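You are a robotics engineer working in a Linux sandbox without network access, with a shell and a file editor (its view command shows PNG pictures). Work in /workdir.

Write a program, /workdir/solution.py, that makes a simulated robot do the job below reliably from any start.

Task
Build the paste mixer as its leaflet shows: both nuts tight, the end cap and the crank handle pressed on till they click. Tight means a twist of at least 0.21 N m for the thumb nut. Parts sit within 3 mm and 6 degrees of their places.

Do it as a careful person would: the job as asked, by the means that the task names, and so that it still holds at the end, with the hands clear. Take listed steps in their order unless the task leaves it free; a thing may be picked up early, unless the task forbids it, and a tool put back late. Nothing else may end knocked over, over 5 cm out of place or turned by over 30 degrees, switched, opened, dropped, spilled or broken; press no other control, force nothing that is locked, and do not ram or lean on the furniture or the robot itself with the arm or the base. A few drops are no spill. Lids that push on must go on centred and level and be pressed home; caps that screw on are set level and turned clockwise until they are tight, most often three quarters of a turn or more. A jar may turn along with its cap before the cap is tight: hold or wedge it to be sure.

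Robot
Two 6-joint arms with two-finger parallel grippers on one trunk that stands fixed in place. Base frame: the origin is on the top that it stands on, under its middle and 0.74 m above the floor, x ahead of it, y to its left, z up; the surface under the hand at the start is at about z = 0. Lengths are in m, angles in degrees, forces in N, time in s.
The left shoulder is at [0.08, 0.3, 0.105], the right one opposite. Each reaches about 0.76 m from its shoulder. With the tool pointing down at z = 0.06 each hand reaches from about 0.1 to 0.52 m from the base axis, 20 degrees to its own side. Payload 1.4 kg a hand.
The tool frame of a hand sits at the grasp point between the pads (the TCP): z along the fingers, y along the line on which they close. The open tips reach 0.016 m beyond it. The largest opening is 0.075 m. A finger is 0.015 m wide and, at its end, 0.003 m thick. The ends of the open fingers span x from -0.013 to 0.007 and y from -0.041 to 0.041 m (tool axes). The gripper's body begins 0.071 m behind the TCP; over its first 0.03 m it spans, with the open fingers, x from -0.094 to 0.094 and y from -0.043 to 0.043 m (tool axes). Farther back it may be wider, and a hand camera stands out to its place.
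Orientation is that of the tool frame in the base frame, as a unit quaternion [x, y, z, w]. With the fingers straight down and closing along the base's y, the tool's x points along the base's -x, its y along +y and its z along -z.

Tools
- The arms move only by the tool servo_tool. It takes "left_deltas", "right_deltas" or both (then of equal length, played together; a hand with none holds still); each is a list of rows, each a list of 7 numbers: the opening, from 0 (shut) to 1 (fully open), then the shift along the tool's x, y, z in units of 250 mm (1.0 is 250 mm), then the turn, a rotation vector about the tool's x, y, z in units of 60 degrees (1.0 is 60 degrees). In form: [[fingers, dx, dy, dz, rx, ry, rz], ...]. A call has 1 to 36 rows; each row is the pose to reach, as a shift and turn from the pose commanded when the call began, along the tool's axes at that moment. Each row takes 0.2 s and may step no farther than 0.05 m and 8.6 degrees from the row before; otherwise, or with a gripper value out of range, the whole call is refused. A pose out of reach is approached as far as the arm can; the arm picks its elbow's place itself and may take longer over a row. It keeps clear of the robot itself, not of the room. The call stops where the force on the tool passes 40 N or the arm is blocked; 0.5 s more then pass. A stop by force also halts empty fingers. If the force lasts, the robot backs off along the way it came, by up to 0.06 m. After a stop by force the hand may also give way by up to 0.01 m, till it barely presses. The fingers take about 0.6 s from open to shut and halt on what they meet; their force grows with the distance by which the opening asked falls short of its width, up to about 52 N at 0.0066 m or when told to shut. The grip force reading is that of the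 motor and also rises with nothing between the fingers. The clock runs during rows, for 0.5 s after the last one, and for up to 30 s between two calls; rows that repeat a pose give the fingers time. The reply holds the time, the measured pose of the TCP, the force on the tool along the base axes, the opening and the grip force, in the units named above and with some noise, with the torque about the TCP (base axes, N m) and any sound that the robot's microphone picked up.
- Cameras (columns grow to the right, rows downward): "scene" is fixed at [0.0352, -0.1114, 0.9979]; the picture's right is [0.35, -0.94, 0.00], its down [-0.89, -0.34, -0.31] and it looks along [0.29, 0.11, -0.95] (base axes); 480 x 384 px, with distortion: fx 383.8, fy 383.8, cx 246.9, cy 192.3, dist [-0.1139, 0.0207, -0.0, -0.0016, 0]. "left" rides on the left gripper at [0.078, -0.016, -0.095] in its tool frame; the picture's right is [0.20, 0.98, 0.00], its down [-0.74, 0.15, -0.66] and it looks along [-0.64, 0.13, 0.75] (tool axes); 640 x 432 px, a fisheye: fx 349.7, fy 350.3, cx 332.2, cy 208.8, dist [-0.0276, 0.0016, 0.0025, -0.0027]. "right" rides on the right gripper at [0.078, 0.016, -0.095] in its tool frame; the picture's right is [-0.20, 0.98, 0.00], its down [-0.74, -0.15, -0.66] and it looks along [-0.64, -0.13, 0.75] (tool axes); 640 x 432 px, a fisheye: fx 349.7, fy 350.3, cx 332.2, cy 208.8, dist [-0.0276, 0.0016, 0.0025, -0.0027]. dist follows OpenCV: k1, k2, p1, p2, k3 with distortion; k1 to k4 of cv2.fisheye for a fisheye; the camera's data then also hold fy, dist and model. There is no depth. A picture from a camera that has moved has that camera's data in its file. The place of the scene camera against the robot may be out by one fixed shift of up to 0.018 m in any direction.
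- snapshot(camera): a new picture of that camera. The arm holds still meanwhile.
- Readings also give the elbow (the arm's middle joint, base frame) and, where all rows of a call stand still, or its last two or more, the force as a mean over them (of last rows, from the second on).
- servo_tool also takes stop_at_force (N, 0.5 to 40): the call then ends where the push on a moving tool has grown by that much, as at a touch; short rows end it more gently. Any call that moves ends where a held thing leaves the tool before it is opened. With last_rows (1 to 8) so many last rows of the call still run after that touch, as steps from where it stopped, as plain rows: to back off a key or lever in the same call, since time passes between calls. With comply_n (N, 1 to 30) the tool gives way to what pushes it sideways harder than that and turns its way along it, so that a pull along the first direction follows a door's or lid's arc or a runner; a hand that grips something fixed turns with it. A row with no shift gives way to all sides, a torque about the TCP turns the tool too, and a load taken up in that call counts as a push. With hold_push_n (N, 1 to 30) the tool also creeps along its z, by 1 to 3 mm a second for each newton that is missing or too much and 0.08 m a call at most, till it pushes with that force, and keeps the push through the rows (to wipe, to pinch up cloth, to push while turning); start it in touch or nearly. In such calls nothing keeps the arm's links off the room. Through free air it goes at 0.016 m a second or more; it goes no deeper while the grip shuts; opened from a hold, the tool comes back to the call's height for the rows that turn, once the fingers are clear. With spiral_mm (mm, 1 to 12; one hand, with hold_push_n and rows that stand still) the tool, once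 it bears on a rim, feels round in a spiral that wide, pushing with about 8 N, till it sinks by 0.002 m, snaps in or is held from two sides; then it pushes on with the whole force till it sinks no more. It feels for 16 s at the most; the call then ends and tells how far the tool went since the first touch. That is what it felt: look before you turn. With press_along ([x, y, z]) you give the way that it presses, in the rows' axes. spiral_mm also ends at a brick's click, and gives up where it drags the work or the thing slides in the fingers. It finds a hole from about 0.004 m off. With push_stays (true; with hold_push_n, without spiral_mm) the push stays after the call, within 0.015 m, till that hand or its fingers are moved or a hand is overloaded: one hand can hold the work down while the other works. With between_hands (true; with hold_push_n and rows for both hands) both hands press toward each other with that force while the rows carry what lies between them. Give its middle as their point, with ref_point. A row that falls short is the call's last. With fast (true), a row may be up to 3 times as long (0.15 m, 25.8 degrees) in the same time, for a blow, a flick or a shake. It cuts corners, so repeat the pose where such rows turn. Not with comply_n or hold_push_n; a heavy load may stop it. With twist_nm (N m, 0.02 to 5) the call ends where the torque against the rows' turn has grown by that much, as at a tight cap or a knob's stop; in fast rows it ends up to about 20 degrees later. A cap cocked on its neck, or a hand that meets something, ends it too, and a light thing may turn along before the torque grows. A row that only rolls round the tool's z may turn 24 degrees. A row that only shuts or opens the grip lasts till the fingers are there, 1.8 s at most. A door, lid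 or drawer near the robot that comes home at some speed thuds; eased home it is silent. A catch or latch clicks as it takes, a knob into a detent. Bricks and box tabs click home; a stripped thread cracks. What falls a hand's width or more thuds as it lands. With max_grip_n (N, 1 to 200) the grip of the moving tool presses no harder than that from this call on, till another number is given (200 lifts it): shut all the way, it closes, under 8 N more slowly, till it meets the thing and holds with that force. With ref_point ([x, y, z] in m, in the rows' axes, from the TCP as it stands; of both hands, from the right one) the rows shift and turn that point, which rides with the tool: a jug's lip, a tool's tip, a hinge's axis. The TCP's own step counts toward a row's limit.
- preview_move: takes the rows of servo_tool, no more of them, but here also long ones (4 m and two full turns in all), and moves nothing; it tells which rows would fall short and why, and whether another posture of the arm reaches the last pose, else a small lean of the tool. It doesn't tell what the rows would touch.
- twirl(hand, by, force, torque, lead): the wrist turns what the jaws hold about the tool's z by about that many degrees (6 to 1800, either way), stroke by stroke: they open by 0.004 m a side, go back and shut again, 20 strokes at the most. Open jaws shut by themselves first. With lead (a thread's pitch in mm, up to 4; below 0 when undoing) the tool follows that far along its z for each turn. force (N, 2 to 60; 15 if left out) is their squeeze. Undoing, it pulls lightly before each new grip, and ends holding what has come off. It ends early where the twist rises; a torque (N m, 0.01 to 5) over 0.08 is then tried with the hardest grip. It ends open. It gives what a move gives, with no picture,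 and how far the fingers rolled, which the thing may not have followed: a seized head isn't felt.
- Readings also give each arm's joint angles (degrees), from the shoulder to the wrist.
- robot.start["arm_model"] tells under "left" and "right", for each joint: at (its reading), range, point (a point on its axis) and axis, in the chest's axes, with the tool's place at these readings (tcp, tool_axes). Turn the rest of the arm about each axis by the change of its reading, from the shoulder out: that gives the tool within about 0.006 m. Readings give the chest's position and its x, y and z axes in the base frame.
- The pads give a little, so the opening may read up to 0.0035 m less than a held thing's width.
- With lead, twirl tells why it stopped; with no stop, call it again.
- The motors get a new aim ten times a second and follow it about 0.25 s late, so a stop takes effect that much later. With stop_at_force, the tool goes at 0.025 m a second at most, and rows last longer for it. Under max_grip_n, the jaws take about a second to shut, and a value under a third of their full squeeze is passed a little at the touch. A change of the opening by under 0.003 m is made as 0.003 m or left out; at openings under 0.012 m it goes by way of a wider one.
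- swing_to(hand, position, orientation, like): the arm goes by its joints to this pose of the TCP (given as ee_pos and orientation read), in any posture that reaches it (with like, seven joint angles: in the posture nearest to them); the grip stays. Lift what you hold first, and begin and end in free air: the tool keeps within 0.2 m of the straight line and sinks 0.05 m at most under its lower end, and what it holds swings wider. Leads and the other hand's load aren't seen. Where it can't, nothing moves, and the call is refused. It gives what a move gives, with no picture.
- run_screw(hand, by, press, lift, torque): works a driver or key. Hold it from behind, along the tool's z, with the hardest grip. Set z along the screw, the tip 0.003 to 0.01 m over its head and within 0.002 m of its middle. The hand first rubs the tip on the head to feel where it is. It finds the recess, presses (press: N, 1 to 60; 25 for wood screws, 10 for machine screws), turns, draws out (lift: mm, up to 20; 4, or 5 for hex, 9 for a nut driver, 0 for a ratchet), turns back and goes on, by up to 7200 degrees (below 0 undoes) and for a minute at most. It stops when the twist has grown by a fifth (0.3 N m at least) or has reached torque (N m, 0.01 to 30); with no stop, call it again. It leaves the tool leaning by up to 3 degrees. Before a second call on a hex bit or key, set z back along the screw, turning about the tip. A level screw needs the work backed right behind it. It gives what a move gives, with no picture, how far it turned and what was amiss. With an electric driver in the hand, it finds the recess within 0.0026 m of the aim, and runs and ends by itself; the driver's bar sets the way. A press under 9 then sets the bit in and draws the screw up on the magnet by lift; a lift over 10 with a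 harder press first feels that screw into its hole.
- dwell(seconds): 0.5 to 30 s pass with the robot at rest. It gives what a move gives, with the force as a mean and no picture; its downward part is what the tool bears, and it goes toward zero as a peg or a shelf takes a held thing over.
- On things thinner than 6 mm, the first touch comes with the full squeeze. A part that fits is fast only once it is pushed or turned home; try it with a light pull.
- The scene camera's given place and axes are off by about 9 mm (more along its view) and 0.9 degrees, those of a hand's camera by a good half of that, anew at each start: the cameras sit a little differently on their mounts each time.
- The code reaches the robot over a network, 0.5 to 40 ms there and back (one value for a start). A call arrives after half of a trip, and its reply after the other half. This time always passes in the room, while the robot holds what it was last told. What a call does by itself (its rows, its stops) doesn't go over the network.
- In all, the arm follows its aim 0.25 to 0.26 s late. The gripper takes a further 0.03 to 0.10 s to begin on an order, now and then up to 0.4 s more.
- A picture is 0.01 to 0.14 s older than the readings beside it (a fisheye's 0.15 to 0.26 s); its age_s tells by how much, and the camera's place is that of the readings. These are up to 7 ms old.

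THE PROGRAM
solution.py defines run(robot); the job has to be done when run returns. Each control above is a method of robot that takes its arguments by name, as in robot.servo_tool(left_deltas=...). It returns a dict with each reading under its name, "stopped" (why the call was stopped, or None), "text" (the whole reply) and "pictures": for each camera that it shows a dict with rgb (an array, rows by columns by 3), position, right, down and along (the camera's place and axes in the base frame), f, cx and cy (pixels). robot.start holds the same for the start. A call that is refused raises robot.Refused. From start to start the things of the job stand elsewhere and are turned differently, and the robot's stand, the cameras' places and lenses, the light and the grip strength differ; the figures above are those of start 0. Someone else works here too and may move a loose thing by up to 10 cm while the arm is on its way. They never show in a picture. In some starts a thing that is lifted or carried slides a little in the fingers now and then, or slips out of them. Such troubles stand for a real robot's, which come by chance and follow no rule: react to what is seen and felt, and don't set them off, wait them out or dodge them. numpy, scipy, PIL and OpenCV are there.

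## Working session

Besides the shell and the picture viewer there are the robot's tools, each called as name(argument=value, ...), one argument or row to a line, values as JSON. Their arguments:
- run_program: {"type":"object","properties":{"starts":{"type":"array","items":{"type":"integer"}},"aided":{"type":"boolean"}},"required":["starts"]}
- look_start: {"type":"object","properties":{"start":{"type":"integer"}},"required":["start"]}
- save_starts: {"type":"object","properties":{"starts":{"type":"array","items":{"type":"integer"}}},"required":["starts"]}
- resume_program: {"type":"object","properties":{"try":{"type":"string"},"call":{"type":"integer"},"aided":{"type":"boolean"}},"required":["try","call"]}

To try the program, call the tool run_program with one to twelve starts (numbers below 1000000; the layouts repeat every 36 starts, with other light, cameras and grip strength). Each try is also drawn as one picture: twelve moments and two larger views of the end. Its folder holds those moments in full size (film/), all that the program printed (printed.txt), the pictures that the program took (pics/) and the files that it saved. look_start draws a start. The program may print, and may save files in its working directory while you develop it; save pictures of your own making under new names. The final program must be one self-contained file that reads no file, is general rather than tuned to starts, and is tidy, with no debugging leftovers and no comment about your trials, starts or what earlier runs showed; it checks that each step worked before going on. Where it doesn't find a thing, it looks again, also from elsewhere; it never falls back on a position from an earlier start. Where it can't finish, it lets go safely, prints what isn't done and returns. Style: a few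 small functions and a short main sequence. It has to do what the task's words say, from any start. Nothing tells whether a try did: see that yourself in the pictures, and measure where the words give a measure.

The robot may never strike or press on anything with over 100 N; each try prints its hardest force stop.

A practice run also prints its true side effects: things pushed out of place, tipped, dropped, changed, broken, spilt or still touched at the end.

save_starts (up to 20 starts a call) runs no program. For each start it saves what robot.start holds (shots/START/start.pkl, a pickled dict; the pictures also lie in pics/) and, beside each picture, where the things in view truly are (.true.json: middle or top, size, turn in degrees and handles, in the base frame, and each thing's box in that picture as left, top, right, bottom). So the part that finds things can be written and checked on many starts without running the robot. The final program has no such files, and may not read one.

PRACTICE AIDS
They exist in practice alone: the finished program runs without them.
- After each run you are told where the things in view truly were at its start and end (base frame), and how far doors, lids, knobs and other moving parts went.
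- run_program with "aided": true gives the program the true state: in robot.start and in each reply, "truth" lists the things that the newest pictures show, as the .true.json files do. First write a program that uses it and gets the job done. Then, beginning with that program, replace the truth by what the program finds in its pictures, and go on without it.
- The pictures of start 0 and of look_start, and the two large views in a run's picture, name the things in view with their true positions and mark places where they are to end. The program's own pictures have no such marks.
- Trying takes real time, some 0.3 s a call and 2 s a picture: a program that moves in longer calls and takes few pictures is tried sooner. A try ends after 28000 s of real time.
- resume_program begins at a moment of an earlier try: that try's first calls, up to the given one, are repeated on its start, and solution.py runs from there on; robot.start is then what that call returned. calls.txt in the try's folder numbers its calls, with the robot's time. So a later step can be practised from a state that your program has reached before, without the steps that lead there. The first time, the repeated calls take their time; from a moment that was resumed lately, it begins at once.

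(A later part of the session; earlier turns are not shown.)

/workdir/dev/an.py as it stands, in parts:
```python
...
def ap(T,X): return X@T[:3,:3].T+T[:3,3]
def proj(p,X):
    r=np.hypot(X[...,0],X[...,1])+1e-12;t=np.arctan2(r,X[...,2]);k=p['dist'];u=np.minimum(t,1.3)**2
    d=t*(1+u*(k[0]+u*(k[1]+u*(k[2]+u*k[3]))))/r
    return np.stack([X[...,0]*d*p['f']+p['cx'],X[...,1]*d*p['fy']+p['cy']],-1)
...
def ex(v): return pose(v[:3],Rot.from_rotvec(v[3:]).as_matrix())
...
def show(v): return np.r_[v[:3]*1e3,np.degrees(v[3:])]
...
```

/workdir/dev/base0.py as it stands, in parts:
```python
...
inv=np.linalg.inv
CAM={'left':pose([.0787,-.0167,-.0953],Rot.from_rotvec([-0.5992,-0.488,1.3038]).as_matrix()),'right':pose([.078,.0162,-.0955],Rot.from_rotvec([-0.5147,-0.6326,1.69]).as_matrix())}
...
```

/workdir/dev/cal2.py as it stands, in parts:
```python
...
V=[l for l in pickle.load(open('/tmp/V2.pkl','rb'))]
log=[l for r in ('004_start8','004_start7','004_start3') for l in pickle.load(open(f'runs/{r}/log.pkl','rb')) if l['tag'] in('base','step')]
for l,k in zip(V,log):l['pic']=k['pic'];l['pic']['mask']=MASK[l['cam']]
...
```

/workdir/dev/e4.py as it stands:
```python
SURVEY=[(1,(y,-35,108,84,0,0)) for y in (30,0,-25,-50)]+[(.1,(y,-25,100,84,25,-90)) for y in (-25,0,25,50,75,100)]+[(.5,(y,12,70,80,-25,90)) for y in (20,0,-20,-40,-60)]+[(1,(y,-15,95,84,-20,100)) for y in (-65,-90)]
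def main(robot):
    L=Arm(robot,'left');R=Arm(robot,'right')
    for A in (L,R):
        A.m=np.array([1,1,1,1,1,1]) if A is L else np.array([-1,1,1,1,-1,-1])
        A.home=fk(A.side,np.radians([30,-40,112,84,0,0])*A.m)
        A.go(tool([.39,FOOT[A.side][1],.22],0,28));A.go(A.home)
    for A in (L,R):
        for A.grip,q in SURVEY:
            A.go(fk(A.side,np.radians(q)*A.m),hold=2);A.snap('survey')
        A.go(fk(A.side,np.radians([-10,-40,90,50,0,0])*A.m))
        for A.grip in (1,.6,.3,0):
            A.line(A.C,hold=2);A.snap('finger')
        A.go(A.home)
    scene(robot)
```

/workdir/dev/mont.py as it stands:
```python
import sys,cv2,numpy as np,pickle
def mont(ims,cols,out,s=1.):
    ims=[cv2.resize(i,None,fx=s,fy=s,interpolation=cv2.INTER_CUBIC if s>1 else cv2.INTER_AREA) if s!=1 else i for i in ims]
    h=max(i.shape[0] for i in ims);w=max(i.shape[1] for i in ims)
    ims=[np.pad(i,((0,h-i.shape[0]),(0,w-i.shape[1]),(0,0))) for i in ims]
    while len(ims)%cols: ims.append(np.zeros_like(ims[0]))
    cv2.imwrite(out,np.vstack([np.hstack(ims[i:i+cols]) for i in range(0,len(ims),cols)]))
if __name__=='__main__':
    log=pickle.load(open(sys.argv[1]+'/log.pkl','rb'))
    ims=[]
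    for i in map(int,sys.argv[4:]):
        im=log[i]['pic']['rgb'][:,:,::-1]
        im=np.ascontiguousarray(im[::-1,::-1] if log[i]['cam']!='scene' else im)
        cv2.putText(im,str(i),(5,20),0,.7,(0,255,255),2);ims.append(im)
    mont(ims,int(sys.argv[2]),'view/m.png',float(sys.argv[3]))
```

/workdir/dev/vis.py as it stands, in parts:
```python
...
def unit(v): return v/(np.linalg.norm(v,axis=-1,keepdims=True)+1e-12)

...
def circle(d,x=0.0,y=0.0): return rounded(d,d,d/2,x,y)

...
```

run_program(
  starts=[0,1,5,6,8,10,11,13,18,23,7,3],
  aided=true,
)

```text
start 0: the program ran to its end; ended at 110 s after 93 calls; force stops 0; side effects: none; picture: runs/006_start0/film.png
truly, at the start (base frame, m): mixer base middle [0.335, 0.132, 0.066], turned -88.0 degrees; mixer bowl middle [0.278, 0.436, 0.024], turned 8.0 degrees; gear deck middle [0.406, 0.403, 0.025], turned -86.0 degrees; gear cover middle [0.487, 0.408, 0.015], turned -86.0 degrees; long sleeve middle [0.297, -0.124, 0.028], turned 178.0 degrees; short sleeve middle [0.183, 0.185, 0.015], turned 25.0 degrees; beater middle [0.38, -0.106, 0.013], turned -2.0 degrees; small gear middle [0.498, 0.086, 0.01], turned -151.0 degrees; long sleeve middle [0.438, 0.03, 0.028], turned 55.0 degrees; short sleeve middle [0.218, 0.043, 0.015], turned 65.0 degrees; beater middle [0.529, -0.167, 0.013], turned 48.0 degrees; small gear middle [0.166, -0.127, 0.01], turned -129.0 degrees; bush middle [0.295, -0.245, 0.004], turned -142.0 degrees; drive gear middle [0.201, -0.025, 0.035], turned -39.0 degrees; crank arm middle [0.16, -0.247, 0.015], turned -177.0 degrees; thumb nut middle [0.505, 0.193, 0.007], turned -31.0 degrees
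truly, at the end (base frame, m): mixer base middle [0.335, 0.132, 0.066], turned -88.0 degrees; mixer bowl middle [0.278, 0.436, 0.024], turned 8.0 degrees; gear deck middle [0.406, 0.403, 0.025], turned -86.0 degrees; gear cover middle [0.487, 0.408, 0.015], turned -86.0 degrees; long sleeve middle [0.297, -0.124, 0.028], turned 178.0 degrees; short sleeve middle [0.183, 0.185, 0.015], turned 25.0 degrees; beater middle [0.38, -0.106, 0.013], turned -2.0 degrees; small gear middle [0.498, 0.086, 0.01], turned -151.0 degrees; long sleeve middle [0.438, 0.03, 0.028], turned 55.0 degrees; short sleeve middle [0.218, 0.043, 0.015], turned 65.0 degrees; beater middle [0.529, -0.167, 0.013], turned 48.0 degrees; small gear middle [0.166, -0.127, 0.01], turned -129.0 degrees; bush middle [0.295, -0.245, 0.004], turned -142.0 degrees; drive gear middle [0.201, -0.025, 0.035], turned -39.0 degrees; crank arm middle [0.16, -0.247, 0.015], turned -177.0 degrees; thumb nut middle [0.505, 0.193, 0.007], turned -31.0 degrees

start 1: the program ran to its end; ended at 92 s after 93 calls; force stops 0; side effects: none; picture: runs/006_start1/film.png
truly, at the start (base frame, m): mixer base middle [0.408, -0.035, 0.066], turned -94.0 degrees; mixer bowl middle [0.15, 0.13, 0.024], turned 169.0 degrees; gear deck middle [0.349, 0.304, 0.013], turned 92.0 degrees; gear cover middle [0.49, 0.273, 0.015], turned -87.0 degrees; long sleeve middle [0.33, 0.16, 0.028], turned -4.0 degrees; short sleeve middle [0.35, -0.227, 0.015], turned -129.0 degrees; beater middle [0.344, -0.362, 0.013], turned -13.0 degrees; small gear middle [0.114, -0.105, 0.01], turned -144.0 degrees; long sleeve middle [0.146, -0.018, 0.028], turned 58.0 degrees; short sleeve middle [0.132, 0.031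, 0.015], turned 174.0 degrees; beater middle [0.233, -0.097, 0.013], turned 53.0 degrees; small gear middle [0.195, -0.335, 0.01], turned -32.0 degrees; bush middle [0.238, -0.135, 0.004], turned -49.0 degrees; drive gear middle [0.609, -0.253, 0.035], turned -23.0 degrees; crank arm middle [0.29, -0.492, 0.015], turned 36.0 degrees; thumb nut middle [0.239, -0.234, 0.007], turned 72.0 degrees
truly, at the end (base frame, m): mixer base middle [0.408, -0.035, 0.066], turned -94.0 degrees; mixer bowl middle [0.15, 0.13, 0.024], turned 169.0 degrees; gear deck middle [0.349, 0.304, 0.013], turned 92.0 degrees; gear cover middle [0.49, 0.273, 0.015], turned -87.0 degrees; long sleeve middle [0.33, 0.16, 0.028], turned -4.0 degrees; short sleeve middle [0.35, -0.227, 0.015], turned -129.0 degrees; beater middle [0.344, -0.362, 0.013], turned -13.0 degrees; small gear middle [0.114, -0.105, 0.01], turned -144.0 degrees; long sleeve middle [0.146, -0.018, 0.028], turned 58.0 degrees; short sleeve middle [0.132, 0.031, 0.015], turned 174.0 degrees; beater middle [0.233, -0.097, 0.013], turned 53.0 degrees; small gear middle [0.195, -0.335, 0.01], turned -32.0 degrees; bush middle [0.238, -0.135, 0.004], turned -49.0 degrees; drive gear middle [0.609, -0.253, 0.035], turned -23.0 degrees; crank arm middle [0.29, -0.492, 0.015], turned 36.0 degrees; thumb nut middle [0.239, -0.234, 0.007], turned 72.0 degrees

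start 5: the program ran to its end; ended at 88 s after 93 calls; force stops 0; side effects: none; picture: runs/006_start5/film.png
truly, at the start (base frame, m): mixer base middle [0.355, -0.07, 0.066], turned -90.0 degrees; mixer bowl middle [0.158, 0.135, 0.024], turned 8.0 degrees; gear deck middle [0.396, 0.192, 0.025], turned -94.0 degrees; gear cover middle [0.477, 0.187, 0.015], turned -94.0 degrees; long sleeve middle [0.261, 0.127, 0.028], turned -134.0 degrees; short sleeve middle [0.345, -0.308, 0.015], turned -58.0 degrees; beater middle [0.59, -0.409, 0.013], turned 111.0 degrees; small gear middle [0.252, -0.254, 0.01], turned 169.0 degrees; long sleeve middle [0.22, -0.135, 0.028], turned -21.0 degrees; short sleeve middle [0.48, -0.008, 0.015], turned -121.0 degrees; beater middle [0.134, -0.437, 0.013], turned 81.0 degrees; small gear middle [0.205, -0.338, 0.01], turned -157.0 degrees; bush middle [0.249, -0.094, 0.004], turned 148.0 degrees; drive gear middle [0.408, -0.417, 0.035], turned -11.0 degrees; crank arm middle [0.074, -0.165, 0.015], turned -5.0 degrees; thumb nut middle [0.464, -0.187, 0.007], turned 19.0 degrees
truly, at the end (base frame, m): mixer base middle [0.355, -0.07, 0.066], turned -90.0 degrees; mixer bowl middle [0.158, 0.135, 0.024], turned 8.0 degrees; gear deck middle [0.396, 0.192, 0.025], turned -94.0 degrees; gear cover middle [0.477, 0.187, 0.015], turned -94.0 degrees; long sleeve middle [0.261, 0.127, 0.028], turned -134.0 degrees; short sleeve middle [0.345, -0.308, 0.015], turned -58.0 degrees; beater middle [0.59, -0.409, 0.013], turned 111.0 degrees; small gear middle [0.252, -0.254, 0.01], turned 169.0 degrees; long sleeve middle [0.22, -0.135, 0.028], turned -21.0 degrees; short sleeve middle [0.48,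 -0.008, 0.015], turned -121.0 degrees; beater middle [0.134, -0.437, 0.013], turned 81.0 degrees; small gear middle [0.205, -0.338, 0.01], turned -157.0 degrees; bush middle [0.249, -0.094, 0.004], turned 148.0 degrees; drive gear middle [0.408, -0.417, 0.035], turned -11.0 degrees; crank arm middle [0.074, -0.165, 0.015], turned -5.0 degrees; thumb nut middle [0.464, -0.187, 0.007], turned 19.0 degrees

start 6: the program ran to its end; ended at 108 s after 93 calls; force stops 0; side effects: none; picture: runs/006_start6/film.png
truly, at the start (base frame, m): mixer base middle [0.355, 0.13, 0.066], turned -90.0 degrees; mixer bowl middle [0.276, 0.35, 0.024], turned -89.0 degrees; gear deck middle [0.395, 0.398, 0.025], turned -98.0 degrees; gear cover middle [0.476, 0.386, 0.015], turned -98.0 degrees; long sleeve middle [0.461, 0.114, 0.028], turned 16.0 degrees; short sleeve middle [0.194, 0.049, 0.015], turned -13.0 degrees; beater middle [0.473, -0.256, 0.013], turned 156.0 degrees; small gear middle [0.189, -0.179, 0.01], turned 163.0 degrees; long sleeve middle [0.515, 0.176, 0.028], turned -55.0 degrees; short sleeve middle [0.223, 0.115, 0.015], turned -122.0 degrees; beater middle [0.433, -0.036, 0.013], turned -38.0 degrees; small gear middle [0.261, -0.039, 0.01], turned 42.0 degrees; drive gear middle [0.469, 0.057, 0.035], turned 174.0 degrees; crank arm middle [0.366, -0.058, 0.015], turned -71.0 degrees; thumb nut middle [0.162, 0.28, 0.007], turned 138.0 degrees; thumb nut middle [0.316, -0.13, 0.007], turned -89.0 degrees
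truly, at the end (base frame, m): mixer base middle [0.355, 0.13, 0.066], turned -90.0 degrees; mixer bowl middle [0.276, 0.35, 0.024], turned -89.0 degrees; gear deck middle [0.395, 0.398, 0.025], turned -98.0 degrees; gear cover middle [0.476, 0.386, 0.015], turned -98.0 degrees; long sleeve middle [0.461, 0.114, 0.028], turned 16.0 degrees; short sleeve middle [0.194, 0.049, 0.015], turned -13.0 degrees; beater middle [0.473, -0.256, 0.013], turned 156.0 degrees; small gear middle [0.189, -0.179, 0.01], turned 163.0 degrees; long sleeve middle [0.515, 0.176, 0.028], turned -55.0 degrees; beater middle [0.433, -0.036, 0.013], turned -38.0 degrees; drive gear middle [0.469, 0.057, 0.035], turned 174.0 degrees; crank arm middle [0.366, -0.058, 0.015], turned -71.0 degrees; thumb nut middle [0.162, 0.28, 0.007], turned 138.0 degrees; thumb nut middle [0.316, -0.13, 0.007], turned -89.0 degrees; crank handle middle [0.186, 0.181, 0.011], turned -26.0 degrees; end cap middle [0.196, -0.267, 0.007], turned 179.0 degrees

start 8: the program ran to its end; ended at 111 s after 93 calls; force stops 0; side effects: none; picture: runs/006_start8/film.png
truly, at the start (base frame, m): mixer base middle [0.355, 0.03, 0.066], turned -90.0 degrees; mixer bowl middle [0.224, 0.305, 0.024], turned 85.0 degrees; gear deck middle [0.39, 0.315, 0.025], turned -93.0 degrees; gear cover middle [0.471, 0.31, 0.015], turned -93.0 degrees; long sleeve middle [0.46, 0.154, 0.028], turned -96.0 degrees; short sleeve middle [0.218, 0.095, 0.015], turned -10.0 degrees; beater middle [0.372, -0.212, 0.013], turned 158.0 degrees; small gear middle [0.329, -0.364, 0.01], turned 64.0 degrees; long sleeve middle [0.232, -0.036, 0.028], turned 10.0 degrees; short sleeve middle [0.362, -0.298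, 0.015], turned 57.0 degrees; beater middle [0.117, -0.129, 0.013], turned 93.0 degrees; small gear middle [0.561, -0.223, 0.01], turned 59.0 degrees; bush middle [0.223, 0.199, 0.004], turned -11.0 degrees; drive gear middle [0.214, -0.406, 0.035], turned -122.0 degrees; crank arm middle [0.166, -0.053, 0.015], turned 8.0 degrees; thumb nut middle [0.496, -0.005, 0.007], turned -20.0 degrees
truly, at the end (base frame, m): mixer base middle [0.355, 0.03, 0.066], turned -90.0 degrees; mixer bowl middle [0.224, 0.305, 0.024], turned 85.0 degrees; gear deck middle [0.39, 0.315, 0.025], turned -93.0 degrees; gear cover middle [0.471, 0.31, 0.015], turned -93.0 degrees; long sleeve middle [0.46, 0.154, 0.028], turned -96.0 degrees; short sleeve middle [0.218, 0.095, 0.015], turned -10.0 degrees; beater middle [0.372, -0.212, 0.013], turned 158.0 degrees; small gear middle [0.329, -0.364, 0.01], turned 64.0 degrees; long sleeve middle [0.232, -0.036, 0.028], turned 10.0 degrees; short sleeve middle [0.362, -0.298, 0.015], turned 57.0 degrees; beater middle [0.117, -0.129, 0.013], turned 93.0 degrees; small gear middle [0.561, -0.223, 0.01], turned 59.0 degrees; bush middle [0.223, 0.199, 0.004], turned -11.0 degrees; drive gear middle [0.214, -0.406, 0.035], turned -122.0 degrees; crank arm middle [0.166, -0.053, 0.015], turned 8.0 degrees; thumb nut middle [0.496, -0.005, 0.007], turned -20.0 degrees

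start 10: the program ran to its end; ended at 89 s after 93 calls; force stops 0; side effects: none; picture: runs/006_start10/film.png
truly, at the start (base frame, m): mixer base middle [0.348, -0.193, 0.066], turned 89.0 degrees; mixer bowl middle [0.162, 0.143, 0.024], turned -72.0 degrees; gear deck middle [0.418, 0.215, 0.025], turned -90.0 degrees; gear cover middle [0.5, 0.214, 0.015], turned -90.0 degrees; long sleeve middle [0.483, -0.172, 0.028], turned -163.0 degrees; short sleeve middle [0.228, -0.201, 0.015], turned -37.0 degrees; beater middle [0.375, -0.421, 0.013], turned 113.0 degrees; small gear middle [0.307, -0.506, 0.01], turned -88.0 degrees; long sleeve middle [0.326, 0.11, 0.028], turned -31.0 degrees; beater middle [0.214, -0.441, 0.013], turned -117.0 degrees; small gear middle [0.302, -0.431, 0.01], turned 175.0 degrees; bush middle [0.346, 0.069, 0.004], turned -81.0 degrees; drive gear middle [0.082, -0.062, 0.035], turned -103.0 degrees; crank arm middle [0.547, -0.383, 0.015], turned 147.0 degrees; thumb nut middle [0.357, -0.002, 0.007], turned 66.0 degrees; thumb nut middle [0.239, -0.094, 0.007], turned 165.0 degrees
truly, at the end (base frame, m): mixer base middle [0.348, -0.193, 0.066], turned 89.0 degrees; mixer bowl middle [0.162, 0.143, 0.024], turned -72.0 degrees; gear deck middle [0.418, 0.215, 0.025], turned -90.0 degrees; gear cover middle [0.5, 0.214, 0.015], turned -90.0 degrees; long sleeve middle [0.483, -0.172, 0.028], turned -163.0 degrees; short sleeve middle [0.228, -0.201, 0.015], turned -37.0 degrees; beater middle [0.375, -0.421, 0.013], turned 113.0 degrees; small gear middle [0.307, -0.506, 0.01], turned -88.0 degrees; long sleeve middle [0.326, 0.11, 0.028], turned -31.0 degrees; short sleeve middle [0.17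, 0.034, 0.015], turned -158.0 degrees; beater middle [0.214, -0.441, 0.013], turned -117.0 degrees; small gear middle [0.302, -0.431, 0.01], turned 175.0 degrees; bush middle [0.346, 0.069, 0.004], turned -81.0 degrees; drive gear middle [0.082, -0.062, 0.035], turned -103.0 degrees; crank arm middle [0.547, -0.383, 0.015], turned 147.0 degrees; thumb nut middle [0.357, -0.002, 0.007], turned 66.0 degrees

start 11: the program ran to its end; ended at 108 s after 93 calls; force stops 0; side effects: none; picture: runs/006_start11/film.png
truly, at the start (base frame, m): mixer base middle [0.31, 0.037, 0.066], turned 91.0 degrees; mixer bowl middle [0.202, 0.34, 0.024], turned 48.0 degrees; gear deck middle [0.414, 0.304, 0.025], turned -91.0 degrees; gear cover middle [0.496, 0.303, 0.015], turned -91.0 degrees; long sleeve middle [0.285, 0.222, 0.028], turned 124.0 degrees; short sleeve middle [0.163, -0.038, 0.015], turned -132.0 degrees; beater middle [0.329, -0.194, 0.013], turned 76.0 degrees; small gear middle [0.137, -0.161, 0.01], turned -16.0 degrees; long sleeve middle [0.419, -0.03, 0.028], turned -11.0 degrees; short sleeve middle [0.143, 0.104, 0.015], turned -26.0 degrees; beater middle [0.465, 0.124, 0.013], turned 9.0 degrees; small gear middle [0.384, -0.314, 0.01], turned -168.0 degrees; bush middle [0.305, -0.344, 0.004], turned 101.0 degrees; drive gear middle [0.251, -0.263, 0.035], turned 178.0 degrees; crank arm middle [0.545, -0.198, 0.015], turned -174.0 degrees; thumb nut middle [0.32, -0.14, 0.007], turned 0.0 degrees
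truly, at the end (base frame, m): mixer base middle [0.31, 0.037, 0.066], turned 91.0 degrees; mixer bowl middle [0.202, 0.34, 0.024], turned 48.0 degrees; gear deck middle [0.414, 0.304, 0.025], turned -91.0 degrees; gear cover middle [0.496, 0.303, 0.015], turned -91.0 degrees; long sleeve middle [0.285, 0.222, 0.028], turned 124.0 degrees; short sleeve middle [0.163, -0.038, 0.015], turned -132.0 degrees; beater middle [0.329, -0.194, 0.013], turned 76.0 degrees; small gear middle [0.137, -0.161, 0.01], turned -16.0 degrees; long sleeve middle [0.419, -0.03, 0.028], turned -11.0 degrees; short sleeve middle [0.143, 0.104, 0.015], turned -26.0 degrees; beater middle [0.465, 0.124, 0.013], turned 9.0 degrees; small gear middle [0.384, -0.314, 0.01], turned -168.0 degrees; bush middle [0.305, -0.344, 0.004], turned 101.0 degrees; drive gear middle [0.251, -0.263, 0.035], turned 178.0 degrees; crank arm middle [0.545, -0.198, 0.015], turned -174.0 degrees; thumb nut middle [0.32, -0.14, 0.007], turned 0.0 degrees

start 13: the program ran to its end; ended at 109 s after 93 calls; force stops 0; side effects: none; picture: runs/006_start13/film.png
truly, at the start (base frame, m): mixer base middle [0.355, 0.23, 0.066], turned -90.0 degrees; mixer bowl middle [0.164, 0.482, 0.024], turned -29.0 degrees; gear deck middle [0.394, 0.606, 0.025], turned -110.0 degrees; gear cover middle [0.464, 0.505, 0.015], turned -103.0 degrees; long sleeve middle [0.163, 0.244, 0.028], turned -87.0 degrees; short sleeve middle [0.247, 0.262, 0.015], turned 29.0 degrees; beater middle [0.148, 0.004, 0.013], turned -145.0 degrees; small gear middle [0.33, -0.165, 0.01], turned -152.0 degrees; long sleeve middle [0.233, 0.337, 0.028], turned -61.0 degrees; short sleeve middle [0.134,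 -0.096, 0.015], turned 175.0 degrees; beater middle [0.247, 0.124, 0.013], turned -144.0 degrees; small gear middle [0.49, 0.171, 0.01], turned -43.0 degrees; bush middle [0.251, 0.028, 0.004], turned -113.0 degrees; drive gear middle [0.095, 0.12, 0.035], turned 16.0 degrees; crank arm middle [0.475, 0.275, 0.015], turned 113.0 degrees; thumb nut middle [0.382, 0.026, 0.007], turned -126.0 degrees
truly, at the end (base frame, m): mixer base middle [0.355, 0.23, 0.066], turned -90.0 degrees; gear deck middle [0.394, 0.606, 0.025], turned -110.0 degrees; gear cover middle [0.464, 0.505, 0.015], turned -103.0 degrees; long sleeve middle [0.163, 0.244, 0.028], turned -87.0 degrees; short sleeve middle [0.247, 0.262, 0.015], turned 29.0 degrees; beater middle [0.148, 0.004, 0.013], turned -145.0 degrees; small gear middle [0.33, -0.165, 0.01], turned -152.0 degrees; long sleeve middle [0.233, 0.337, 0.028], turned -61.0 degrees; short sleeve middle [0.134, -0.096, 0.015], turned 175.0 degrees; beater middle [0.247, 0.124, 0.013], turned -144.0 degrees; bush middle [0.251, 0.028, 0.004], turned -113.0 degrees; drive gear middle [0.095, 0.12, 0.035], turned 16.0 degrees; thumb nut middle [0.258, -0.211, 0.007], turned 118.0 degrees; crank handle middle [0.17, 0.193, 0.011], turned 30.0 degrees; column middle [0.265, -0.335, 0.024], turned -90.0 degrees; boiler middle [0.27, -0.44, 0.033], turned -90.0 degrees

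start 18: the program ran to its end; ended at 108 s after 93 calls; force stops 0; side effects: none; picture: runs/006_start18/film.png
truly, at the start (base frame, m): mixer base middle [0.355, 0.33, 0.066], turned -90.0 degrees; mixer bowl middle [0.15, 0.49, 0.024], turned 24.0 degrees; gear deck middle [0.368, 0.609, 0.025], turned -80.0 degrees; gear cover middle [0.449, 0.624, 0.015], turned -80.0 degrees; long sleeve middle [0.236, 0.121, 0.028], turned -56.0 degrees; short sleeve middle [0.34, 0.126, 0.015], turned 169.0 degrees; beater middle [0.11, 0.163, 0.013], turned 65.0 degrees; small gear middle [0.099, 0.061, 0.01], turned -19.0 degrees; long sleeve middle [0.275, 0.51, 0.028], turned -133.0 degrees; short sleeve middle [0.26, 0.443, 0.015], turned 79.0 degrees; beater middle [0.584, 0.063, 0.013], turned -40.0 degrees; small gear middle [0.236, 0.316, 0.01], turned -113.0 degrees; bush middle [0.319, 0.081, 0.004], turned -35.0 degrees; drive gear middle [0.283, 0.001, 0.035], turned -63.0 degrees; crank arm middle [0.487, 0.408, 0.015], turned 138.0 degrees; thumb nut middle [0.226, 0.242, 0.007], turned -15.0 degrees
truly, at the end (base frame, m): mixer base middle [0.355, 0.33, 0.066], turned -90.0 degrees; gear deck middle [0.368, 0.609, 0.025], turned -80.0 degrees; gear cover middle [0.449, 0.624, 0.015], turned -80.0 degrees; beater middle [0.11, 0.163, 0.013], turned 65.0 degrees; small gear middle [0.099, 0.061, 0.01], turned -19.0 degrees; long sleeve middle [0.275, 0.51, 0.028], turned -133.0 degrees; short sleeve middle [0.26, 0.443, 0.015], turned 79.0 degrees; beater middle [0.584, 0.063, 0.013], turned -40.0 degrees; small gear middle [0.236, 0.316, 0.01], turned -113.0 degrees; thumb nut middle [0.226, 0.242, 0.007], turned -15.0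 degrees; thumb nut middle [0.5, 0.265, 0.007], turned -14.0 degrees; boiler middle [0.27, -0.34, 0.033], turned -90.0 degrees; column middle [0.265, -0.235, 0.024], turned -90.0 degrees; petal basket middle [0.375, -0.35, 0.025], turned -90.0 degrees; dome middle [0.365, -0.255, 0.029], turned -90.0 degrees; swan neck middle [0.465, -0.28, 0.058], turned -90.0 degrees

start 23: the program ran to its end; ended at 110 s after 93 calls; force stops 0; side effects: none; picture: runs/006_start23/film.png
truly, at the start (base frame, m): mixer base middle [0.324, 0.003, 0.066], turned -91.0 degrees; mixer bowl middle [0.181, 0.199, 0.024], turned -179.0 degrees; gear deck middle [0.323, 0.342, 0.013], turned -85.0 degrees; gear cover middle [0.486, 0.323, 0.015], turned -90.0 degrees; long sleeve middle [0.49, 0.121, 0.028], turned -123.0 degrees; short sleeve middle [0.194, -0.042, 0.015], turned 110.0 degrees; beater middle [0.494, -0.018, 0.013], turned 21.0 degrees; small gear middle [0.467, -0.328, 0.01], turned 111.0 degrees; long sleeve middle [0.221, 0.084, 0.028], turned 121.0 degrees; short sleeve middle [0.445, 0.165, 0.015], turned -75.0 degrees; beater middle [0.395, -0.193, 0.013], turned -21.0 degrees; small gear middle [0.49, -0.103, 0.01], turned 58.0 degrees; bush middle [0.228, -0.115, 0.004], turned -150.0 degrees; drive gear middle [0.385, -0.41, 0.035], turned -37.0 degrees; crank arm middle [0.037, -0.114, 0.015], turned -57.0 degrees; thumb nut middle [0.163, 0.017, 0.007], turned -81.0 degrees
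truly, at the end (base frame, m): mixer base middle [0.324, 0.003, 0.066], turned -91.0 degrees; mixer bowl middle [0.181, 0.199, 0.024], turned -179.0 degrees; gear deck middle [0.323, 0.342, 0.013], turned -85.0 degrees; gear cover middle [0.486, 0.323, 0.015], turned -90.0 degrees; long sleeve middle [0.49, 0.121, 0.028], turned -123.0 degrees; short sleeve middle [0.194, -0.042, 0.015], turned 110.0 degrees; beater middle [0.494, -0.018, 0.013], turned 21.0 degrees; small gear middle [0.467, -0.328, 0.01], turned 111.0 degrees; long sleeve middle [0.221, 0.084, 0.028], turned 121.0 degrees; short sleeve middle [0.445, 0.165, 0.015], turned -75.0 degrees; beater middle [0.395, -0.193, 0.013], turned -21.0 degrees; small gear middle [0.49, -0.103, 0.01], turned 58.0 degrees; bush middle [0.228, -0.115, 0.004], turned -150.0 degrees; drive gear middle [0.385, -0.41, 0.035], turned -37.0 degrees; crank arm middle [0.037, -0.114, 0.015], turned -57.0 degrees; thumb nut middle [0.163, 0.017, 0.007], turned -81.0 degrees

start 7: the program ran to its end; ended at 91 s after 93 calls; force stops 0; side effects: none; picture: runs/006_start7/film.png
truly, at the start (base frame, m): mixer base middle [0.346, -0.016, 0.066], turned -92.0 degrees; mixer bowl middle [0.227, 0.202, 0.024], turned 170.0 degrees; gear deck middle [0.399, 0.319, 0.024], turned 97.0 degrees; gear cover middle [0.476, 0.268, 0.015], turned -90.0 degrees; long sleeve middle [0.236, 0.09, 0.028], turned 42.0 degrees; short sleeve middle [0.153, -0.152, 0.015], turned 147.0 degrees; beater middle [0.338, -0.186, 0.013], turned 77.0 degrees; small gear middle [0.141, -0.235, 0.01], turned -164.0 degrees; long sleeve middle [0.246, -0.019, 0.028], turned -147.0 degrees; short sleeve middle [0.416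, 0.148, 0.015], turned 178.0 degrees; beater middle [0.278, -0.237, 0.013], turned -109.0 degrees; small gear middle [0.477, 0.021, 0.01], turned 132.0 degrees; bush middle [0.21, 0.034, 0.004], turned 146.0 degrees; drive gear middle [0.429, -0.486, 0.035], turned -113.0 degrees; crank arm middle [0.346, -0.308, 0.015], turned 54.0 degrees; thumb nut middle [0.21, -0.084, 0.007], turned 111.0 degrees
truly, at the end (base frame, m): mixer base middle [0.346, -0.016, 0.066], turned -92.0 degrees; mixer bowl middle [0.227, 0.202, 0.024], turned 170.0 degrees; gear deck middle [0.399, 0.319, 0.024], turned 97.0 degrees; gear cover middle [0.476, 0.268, 0.015], turned -90.0 degrees; long sleeve middle [0.236, 0.09, 0.028], turned 42.0 degrees; short sleeve middle [0.153, -0.152, 0.015], turned 147.0 degrees; beater middle [0.338, -0.186, 0.013], turned 77.0 degrees; small gear middle [0.141, -0.235, 0.01], turned -164.0 degrees; long sleeve middle [0.246, -0.019, 0.028], turned -147.0 degrees; short sleeve middle [0.416, 0.148, 0.015], turned 178.0 degrees; beater middle [0.278, -0.237, 0.013], turned -109.0 degrees; small gear middle [0.477, 0.021, 0.01], turned 132.0 degrees; bush middle [0.21, 0.034, 0.004], turned 146.0 degrees; drive gear middle [0.429, -0.486, 0.035], turned -113.0 degrees; crank arm middle [0.346, -0.308, 0.015], turned 54.0 degrees; thumb nut middle [0.21, -0.084, 0.007], turned 111.0 degrees

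start 3: the program ran to its end; ended at 91 s after 93 calls; force stops 0; side effects: none; picture: runs/006_start3/film.png
truly, at the start (base frame, m): mixer base middle [0.355, -0.02, 0.066], turned -90.0 degrees; mixer bowl middle [0.215, 0.219, 0.024], turned 142.0 degrees; gear deck middle [0.376, 0.323, 0.025], turned 90.0 degrees; gear cover middle [0.477, 0.25, 0.015], turned -90.0 degrees; long sleeve middle [0.546, 0.292, 0.028], turned 55.0 degrees; short sleeve middle [0.37, -0.215, 0.015], turned 132.0 degrees; beater middle [0.499, 0.077, 0.013], turned -163.0 degrees; small gear middle [0.482, 0.009, 0.01], turned -174.0 degrees; long sleeve middle [0.341, 0.153, 0.028], turned -86.0 degrees; short sleeve middle [0.225, -0.071, 0.015], turned 43.0 degrees; beater middle [0.156, -0.063, 0.013], turned -120.0 degrees; small gear middle [0.446, -0.382, 0.01], turned -111.0 degrees; bush middle [0.414, -0.316, 0.004], turned 102.0 degrees; drive gear middle [0.194, -0.251, 0.035], turned -89.0 degrees; crank arm middle [0.49, -0.135, 0.015], turned 15.0 degrees; thumb nut middle [0.197, 0.061, 0.007], turned -19.0 degrees
truly, at the end (base frame, m): mixer base middle [0.355, -0.02, 0.066], turned -90.0 degrees; mixer bowl middle [0.215, 0.219, 0.024], turned 142.0 degrees; gear deck middle [0.376, 0.323, 0.025], turned 90.0 degrees; gear cover middle [0.477, 0.25, 0.015], turned -90.0 degrees; long sleeve middle [0.546, 0.292, 0.028], turned 55.0 degrees; short sleeve middle [0.37, -0.215, 0.015], turned 132.0 degrees; beater middle [0.499, 0.077, 0.013], turned -163.0 degrees; small gear middle [0.482, 0.009, 0.01], turned -174.0 degrees; long sleeve middle [0.341, 0.153, 0.028], turned -86.0 degrees; short sleeve middle [0.225, -0.071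, 0.015], turned 43.0 degrees; beater middle [0.156, -0.063, 0.013], turned -120.0 degrees; small gear middle [0.446, -0.382, 0.01], turned -111.0 degrees; bush middle [0.414, -0.316, 0.004], turned 102.0 degrees; drive gear middle [0.194, -0.251, 0.035], turned -89.0 degrees; crank arm middle [0.49, -0.135, 0.015], turned 15.0 degrees; thumb nut middle [0.197, 0.061, 0.007], turned -19.0 degrees
```

```bash
cd /workdir; python3 dev/mont.py runs/006_start11 4 .75 1 3 4 5 7 12 13 14 16 17 19 20 25 26 28 34
```

```text
(no output)
```

View /workdir/view/m.png

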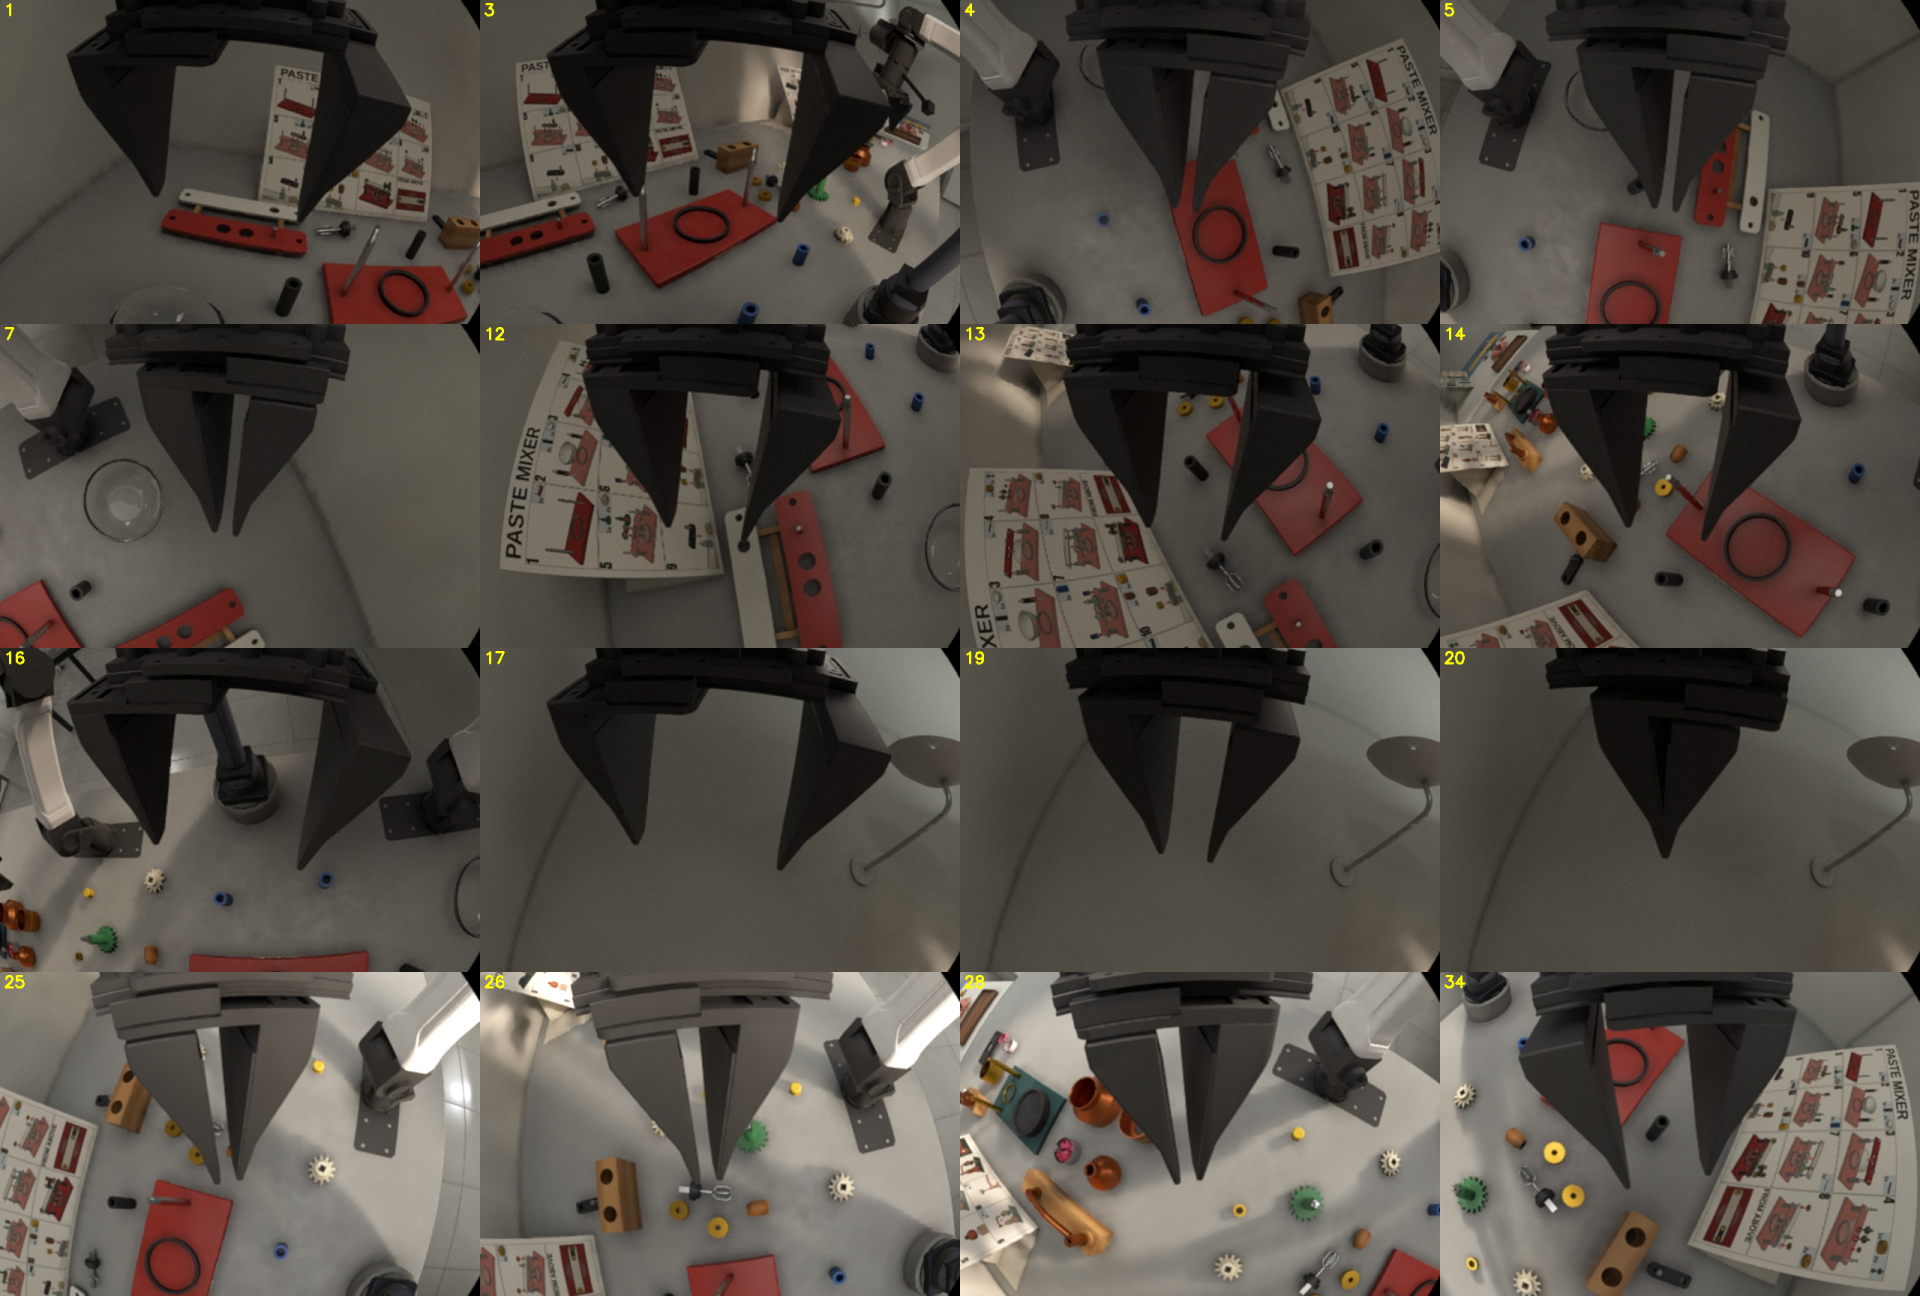

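```bash
cd /workdir
cat > dev/fing.py <<'E'
import sys,glob;sys.path.insert(0,'dev')
from an import *
from scipy.sparse import lil_matrix
D=[];cams=[]
for r in sorted(glob.glob('runs/006_*')):
    log=pickle.load(open(r+'/log.pkl','rb'))
    for l in log:
        if l['tag']!='finger':continue
        key=(r,l['cam'])
        if key not in cams:cams.append(key)
        p=l['pic'];g=cv2.GaussianBlur(p['rgb'].astype(np.float32).mean(2),(0,0),.7)
        D.append(dict(k=cams.index(key),side=l['cam'],w=l['o'][l['cam']+'_grip_width'],p=p,g=g))
print([d['w'] for d in D[:16]])
Z=np.array([16,14.5,8,0,-6,-14,-30,-46.])
g0=np.r_[[-4,-6,-9,-12,-15,-20,-30,-42],[3,4,5,6,6,7,8,9],[2,3,4,6,8,13,22,30],.8,16]
def corners(g):
    n=len(Z);xa,xb,t=g[:n],g[n:2*n],g[2*n:3*n];z=Z.copy();z[0]=g[-1];o=0*z
    return np.array([np.c_[xa,o,z],np.c_[xb,o,z],np.c_[xb,t,z],np.c_[xa,t*g[-2],z]])*1e-3
F=np.array([.25,.75]);
def pts(d,g,v):
    K=corners(g);M=inv(CAM[d['side']]@ex(v));out=[]
    X=(K[:,:-1,None]*(1-F[:,None])+K[:,1:,None]*F[:,None]).reshape(4,-1,3)
    X=np.vstack([X.reshape(-1,3),(K[1,0]+K[2,0])/2])
    return np.array([proj(d['p'],ap(M,(X+[0,d['w']/2,0])*[1,s,1])) for s in (1,-1)])
def search(d,g,v,w):
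    U=pts(d,g,v);I=[];M=[]
    for f in range(2):
        u=U[f,:-1].reshape(4,-1,2);n=u.shape[1]
        for j in range(0,n,2):
            t=unit(u[:,j+1]-u[:,j]);m=np.c_[t[:,1],-t[:,0]]
            for c in range(4):
                sd=(u[[(c+1)%4,(c-1)%4],j]-u[c,j])@m[c]
                if sd[0]*sd[1]>0 and (d['w']>.01 or c>1):
                    for jj in (j,j+1):I.append((f,c*n+jj));M.append(-np.sign(sd[0])*m[c])
        for k in range(3):I.append((f,4*n));M.append(unit(u[1,0]-u[1,5]+u[2,0]-u[2,5]))
    I=np.array(I);M=np.array(M);u=U[I[:,0],I[:,1]];st=np.arange(-w-2,w+2.01,.25)
    pr=cv2.remap(d['g'],(u[:,None]+st[:,None]*M[:,None]).astype(np.float32),None,cv2.INTER_LINEAR,borderMode=1);gr=gaussian_filter1d(pr,3,axis=1,order=1)[:,8:-8]
    j=gr.argmax(1);ok=(gr.max(1)>.4)&(j>0)&(j<gr.shape[1]-1);d['E']=I[ok],(u+st[j+8,None]*M)[ok],M[ok]
def res(d,g,v):
    I,e,M=d['E'];return np.sum((pts(d,g,v)[I[:,0],I[:,1]]-e)*M,1)
g=g0.copy();V=np.zeros((len(cams),6));sv=np.r_[[.003]*3,[.005]*3]
for w in (25,25,15,15,8,8,4,4,3,3):
    for d in D:search(d,g,V[d['k']],w)
    for it in range(2):
        n=len(g);H=np.diag(np.r_[np.full(n,1/3.**2),np.tile(1/sv**2,len(cams))]);H[n-2,n-2]=25;H[n-1,n-1]=25;b=H@np.r_[g-g0,V.ravel()];rs=[]
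        for d in D:
            v=V[d['k']];r=res(d,g,v);J=np.array([(res(d,g+e*1e-3,v)-r)/1e-3 for e in np.eye(n)]+[(res(d,g,v+e*1e-6)-r)/1e-6 for e in np.eye(6)]).T
            W=1/(1+(r/(w/5))**2)/(w/3)**2;ix=np.r_[:n,n+6*d['k']+np.arange(6)];H[np.ix_(ix,ix)]+=J.T@(J*W[:,None]);b[ix]+=J.T@(W*r);rs.append(np.median(np.abs(r)))
        x=np.linalg.solve(H,b);g-=x[:n];V-=x[n:].reshape(-1,6)
print(np.median(rs),np.max(rs));print(g[:-2].reshape(3,-1),g[-2:]);S=np.array([show(v) for v in V]);print(S.mean(0),S.std(0),show(np.sqrt(np.diag(inv(H))[-6:])))
for c,s in zip(cams,S):
    if c[0][-2:] in('t8','t7','t3'):print(c,s)
ims=[]
for d in (D[8],D[14]):
    im=cv2.resize((255*np.clip(d['p']['rgb'][100:,:,::-1]/150,0,1)**.6).astype(np.uint8),None,fx=1.5,fy=1.5)
    for u in pts(d,g,V[d['k']]).reshape(-1,2):cv2.circle(im,tuple((((u-[0,100]+.5)*1.5-.5)*16).astype(int)),16,(0,255,255),-1,cv2.LINE_AA,4)
    ims.append(im)
mont(ims,2,'view/m.png')
E
export OMP_NUM_THREADS=1; time python3 dev/fing.py
```

```text
[0.075, 0.0451, 0.0231, 0.0, 0.075, 0.0451, 0.0231, 0.0, 0.0751, 0.0449, 0.0229, 0.0, 0.0751, 0.0449, 0.0229, 0.0]
0.40684838296745074 1.9855272337837127
[[ -3.36  -4.81 -10.68 -17.43 -21.07 -25.85 -36.1  -42.6 ]
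 [  7.71   8.33   7.99   8.32   7.93   8.91   9.21   9.08]
 [  2.11   2.44   3.89   5.06   6.34   7.3   13.85  20.56]] [ 0.89 15.83]
[ 0.06 -1.13  1.33  0.06  0.08  0.12] [2.45 3.3  4.9  0.2  0.21 0.35] [0.34 0.5  0.4  0.16 0.15 0.08]
('runs/006_start3', 'left') [-2.21 -4.77  8.78  0.01 -0.34 -0.19]
('runs/006_start3', 'right') [-4.04  0.99  6.78 -0.26  0.   -0.25]
('runs/006_start7', 'left') [ 0.41  0.23  5.04  0.03 -0.19  0.19]
('runs/006_start7', 'right') [ 1.25 -3.82  0.4   0.44  0.11  0.31]
('runs/006_start8', 'left') [ 4.07 -2.19 -6.96  0.18  0.14 -0.22]
('runs/006_start8', 'right') [-1.64 -3.83  3.44  0.22  0.08  0.44]
real	0m7.966s
user	0m7.753s
sys	0m0.160s
```

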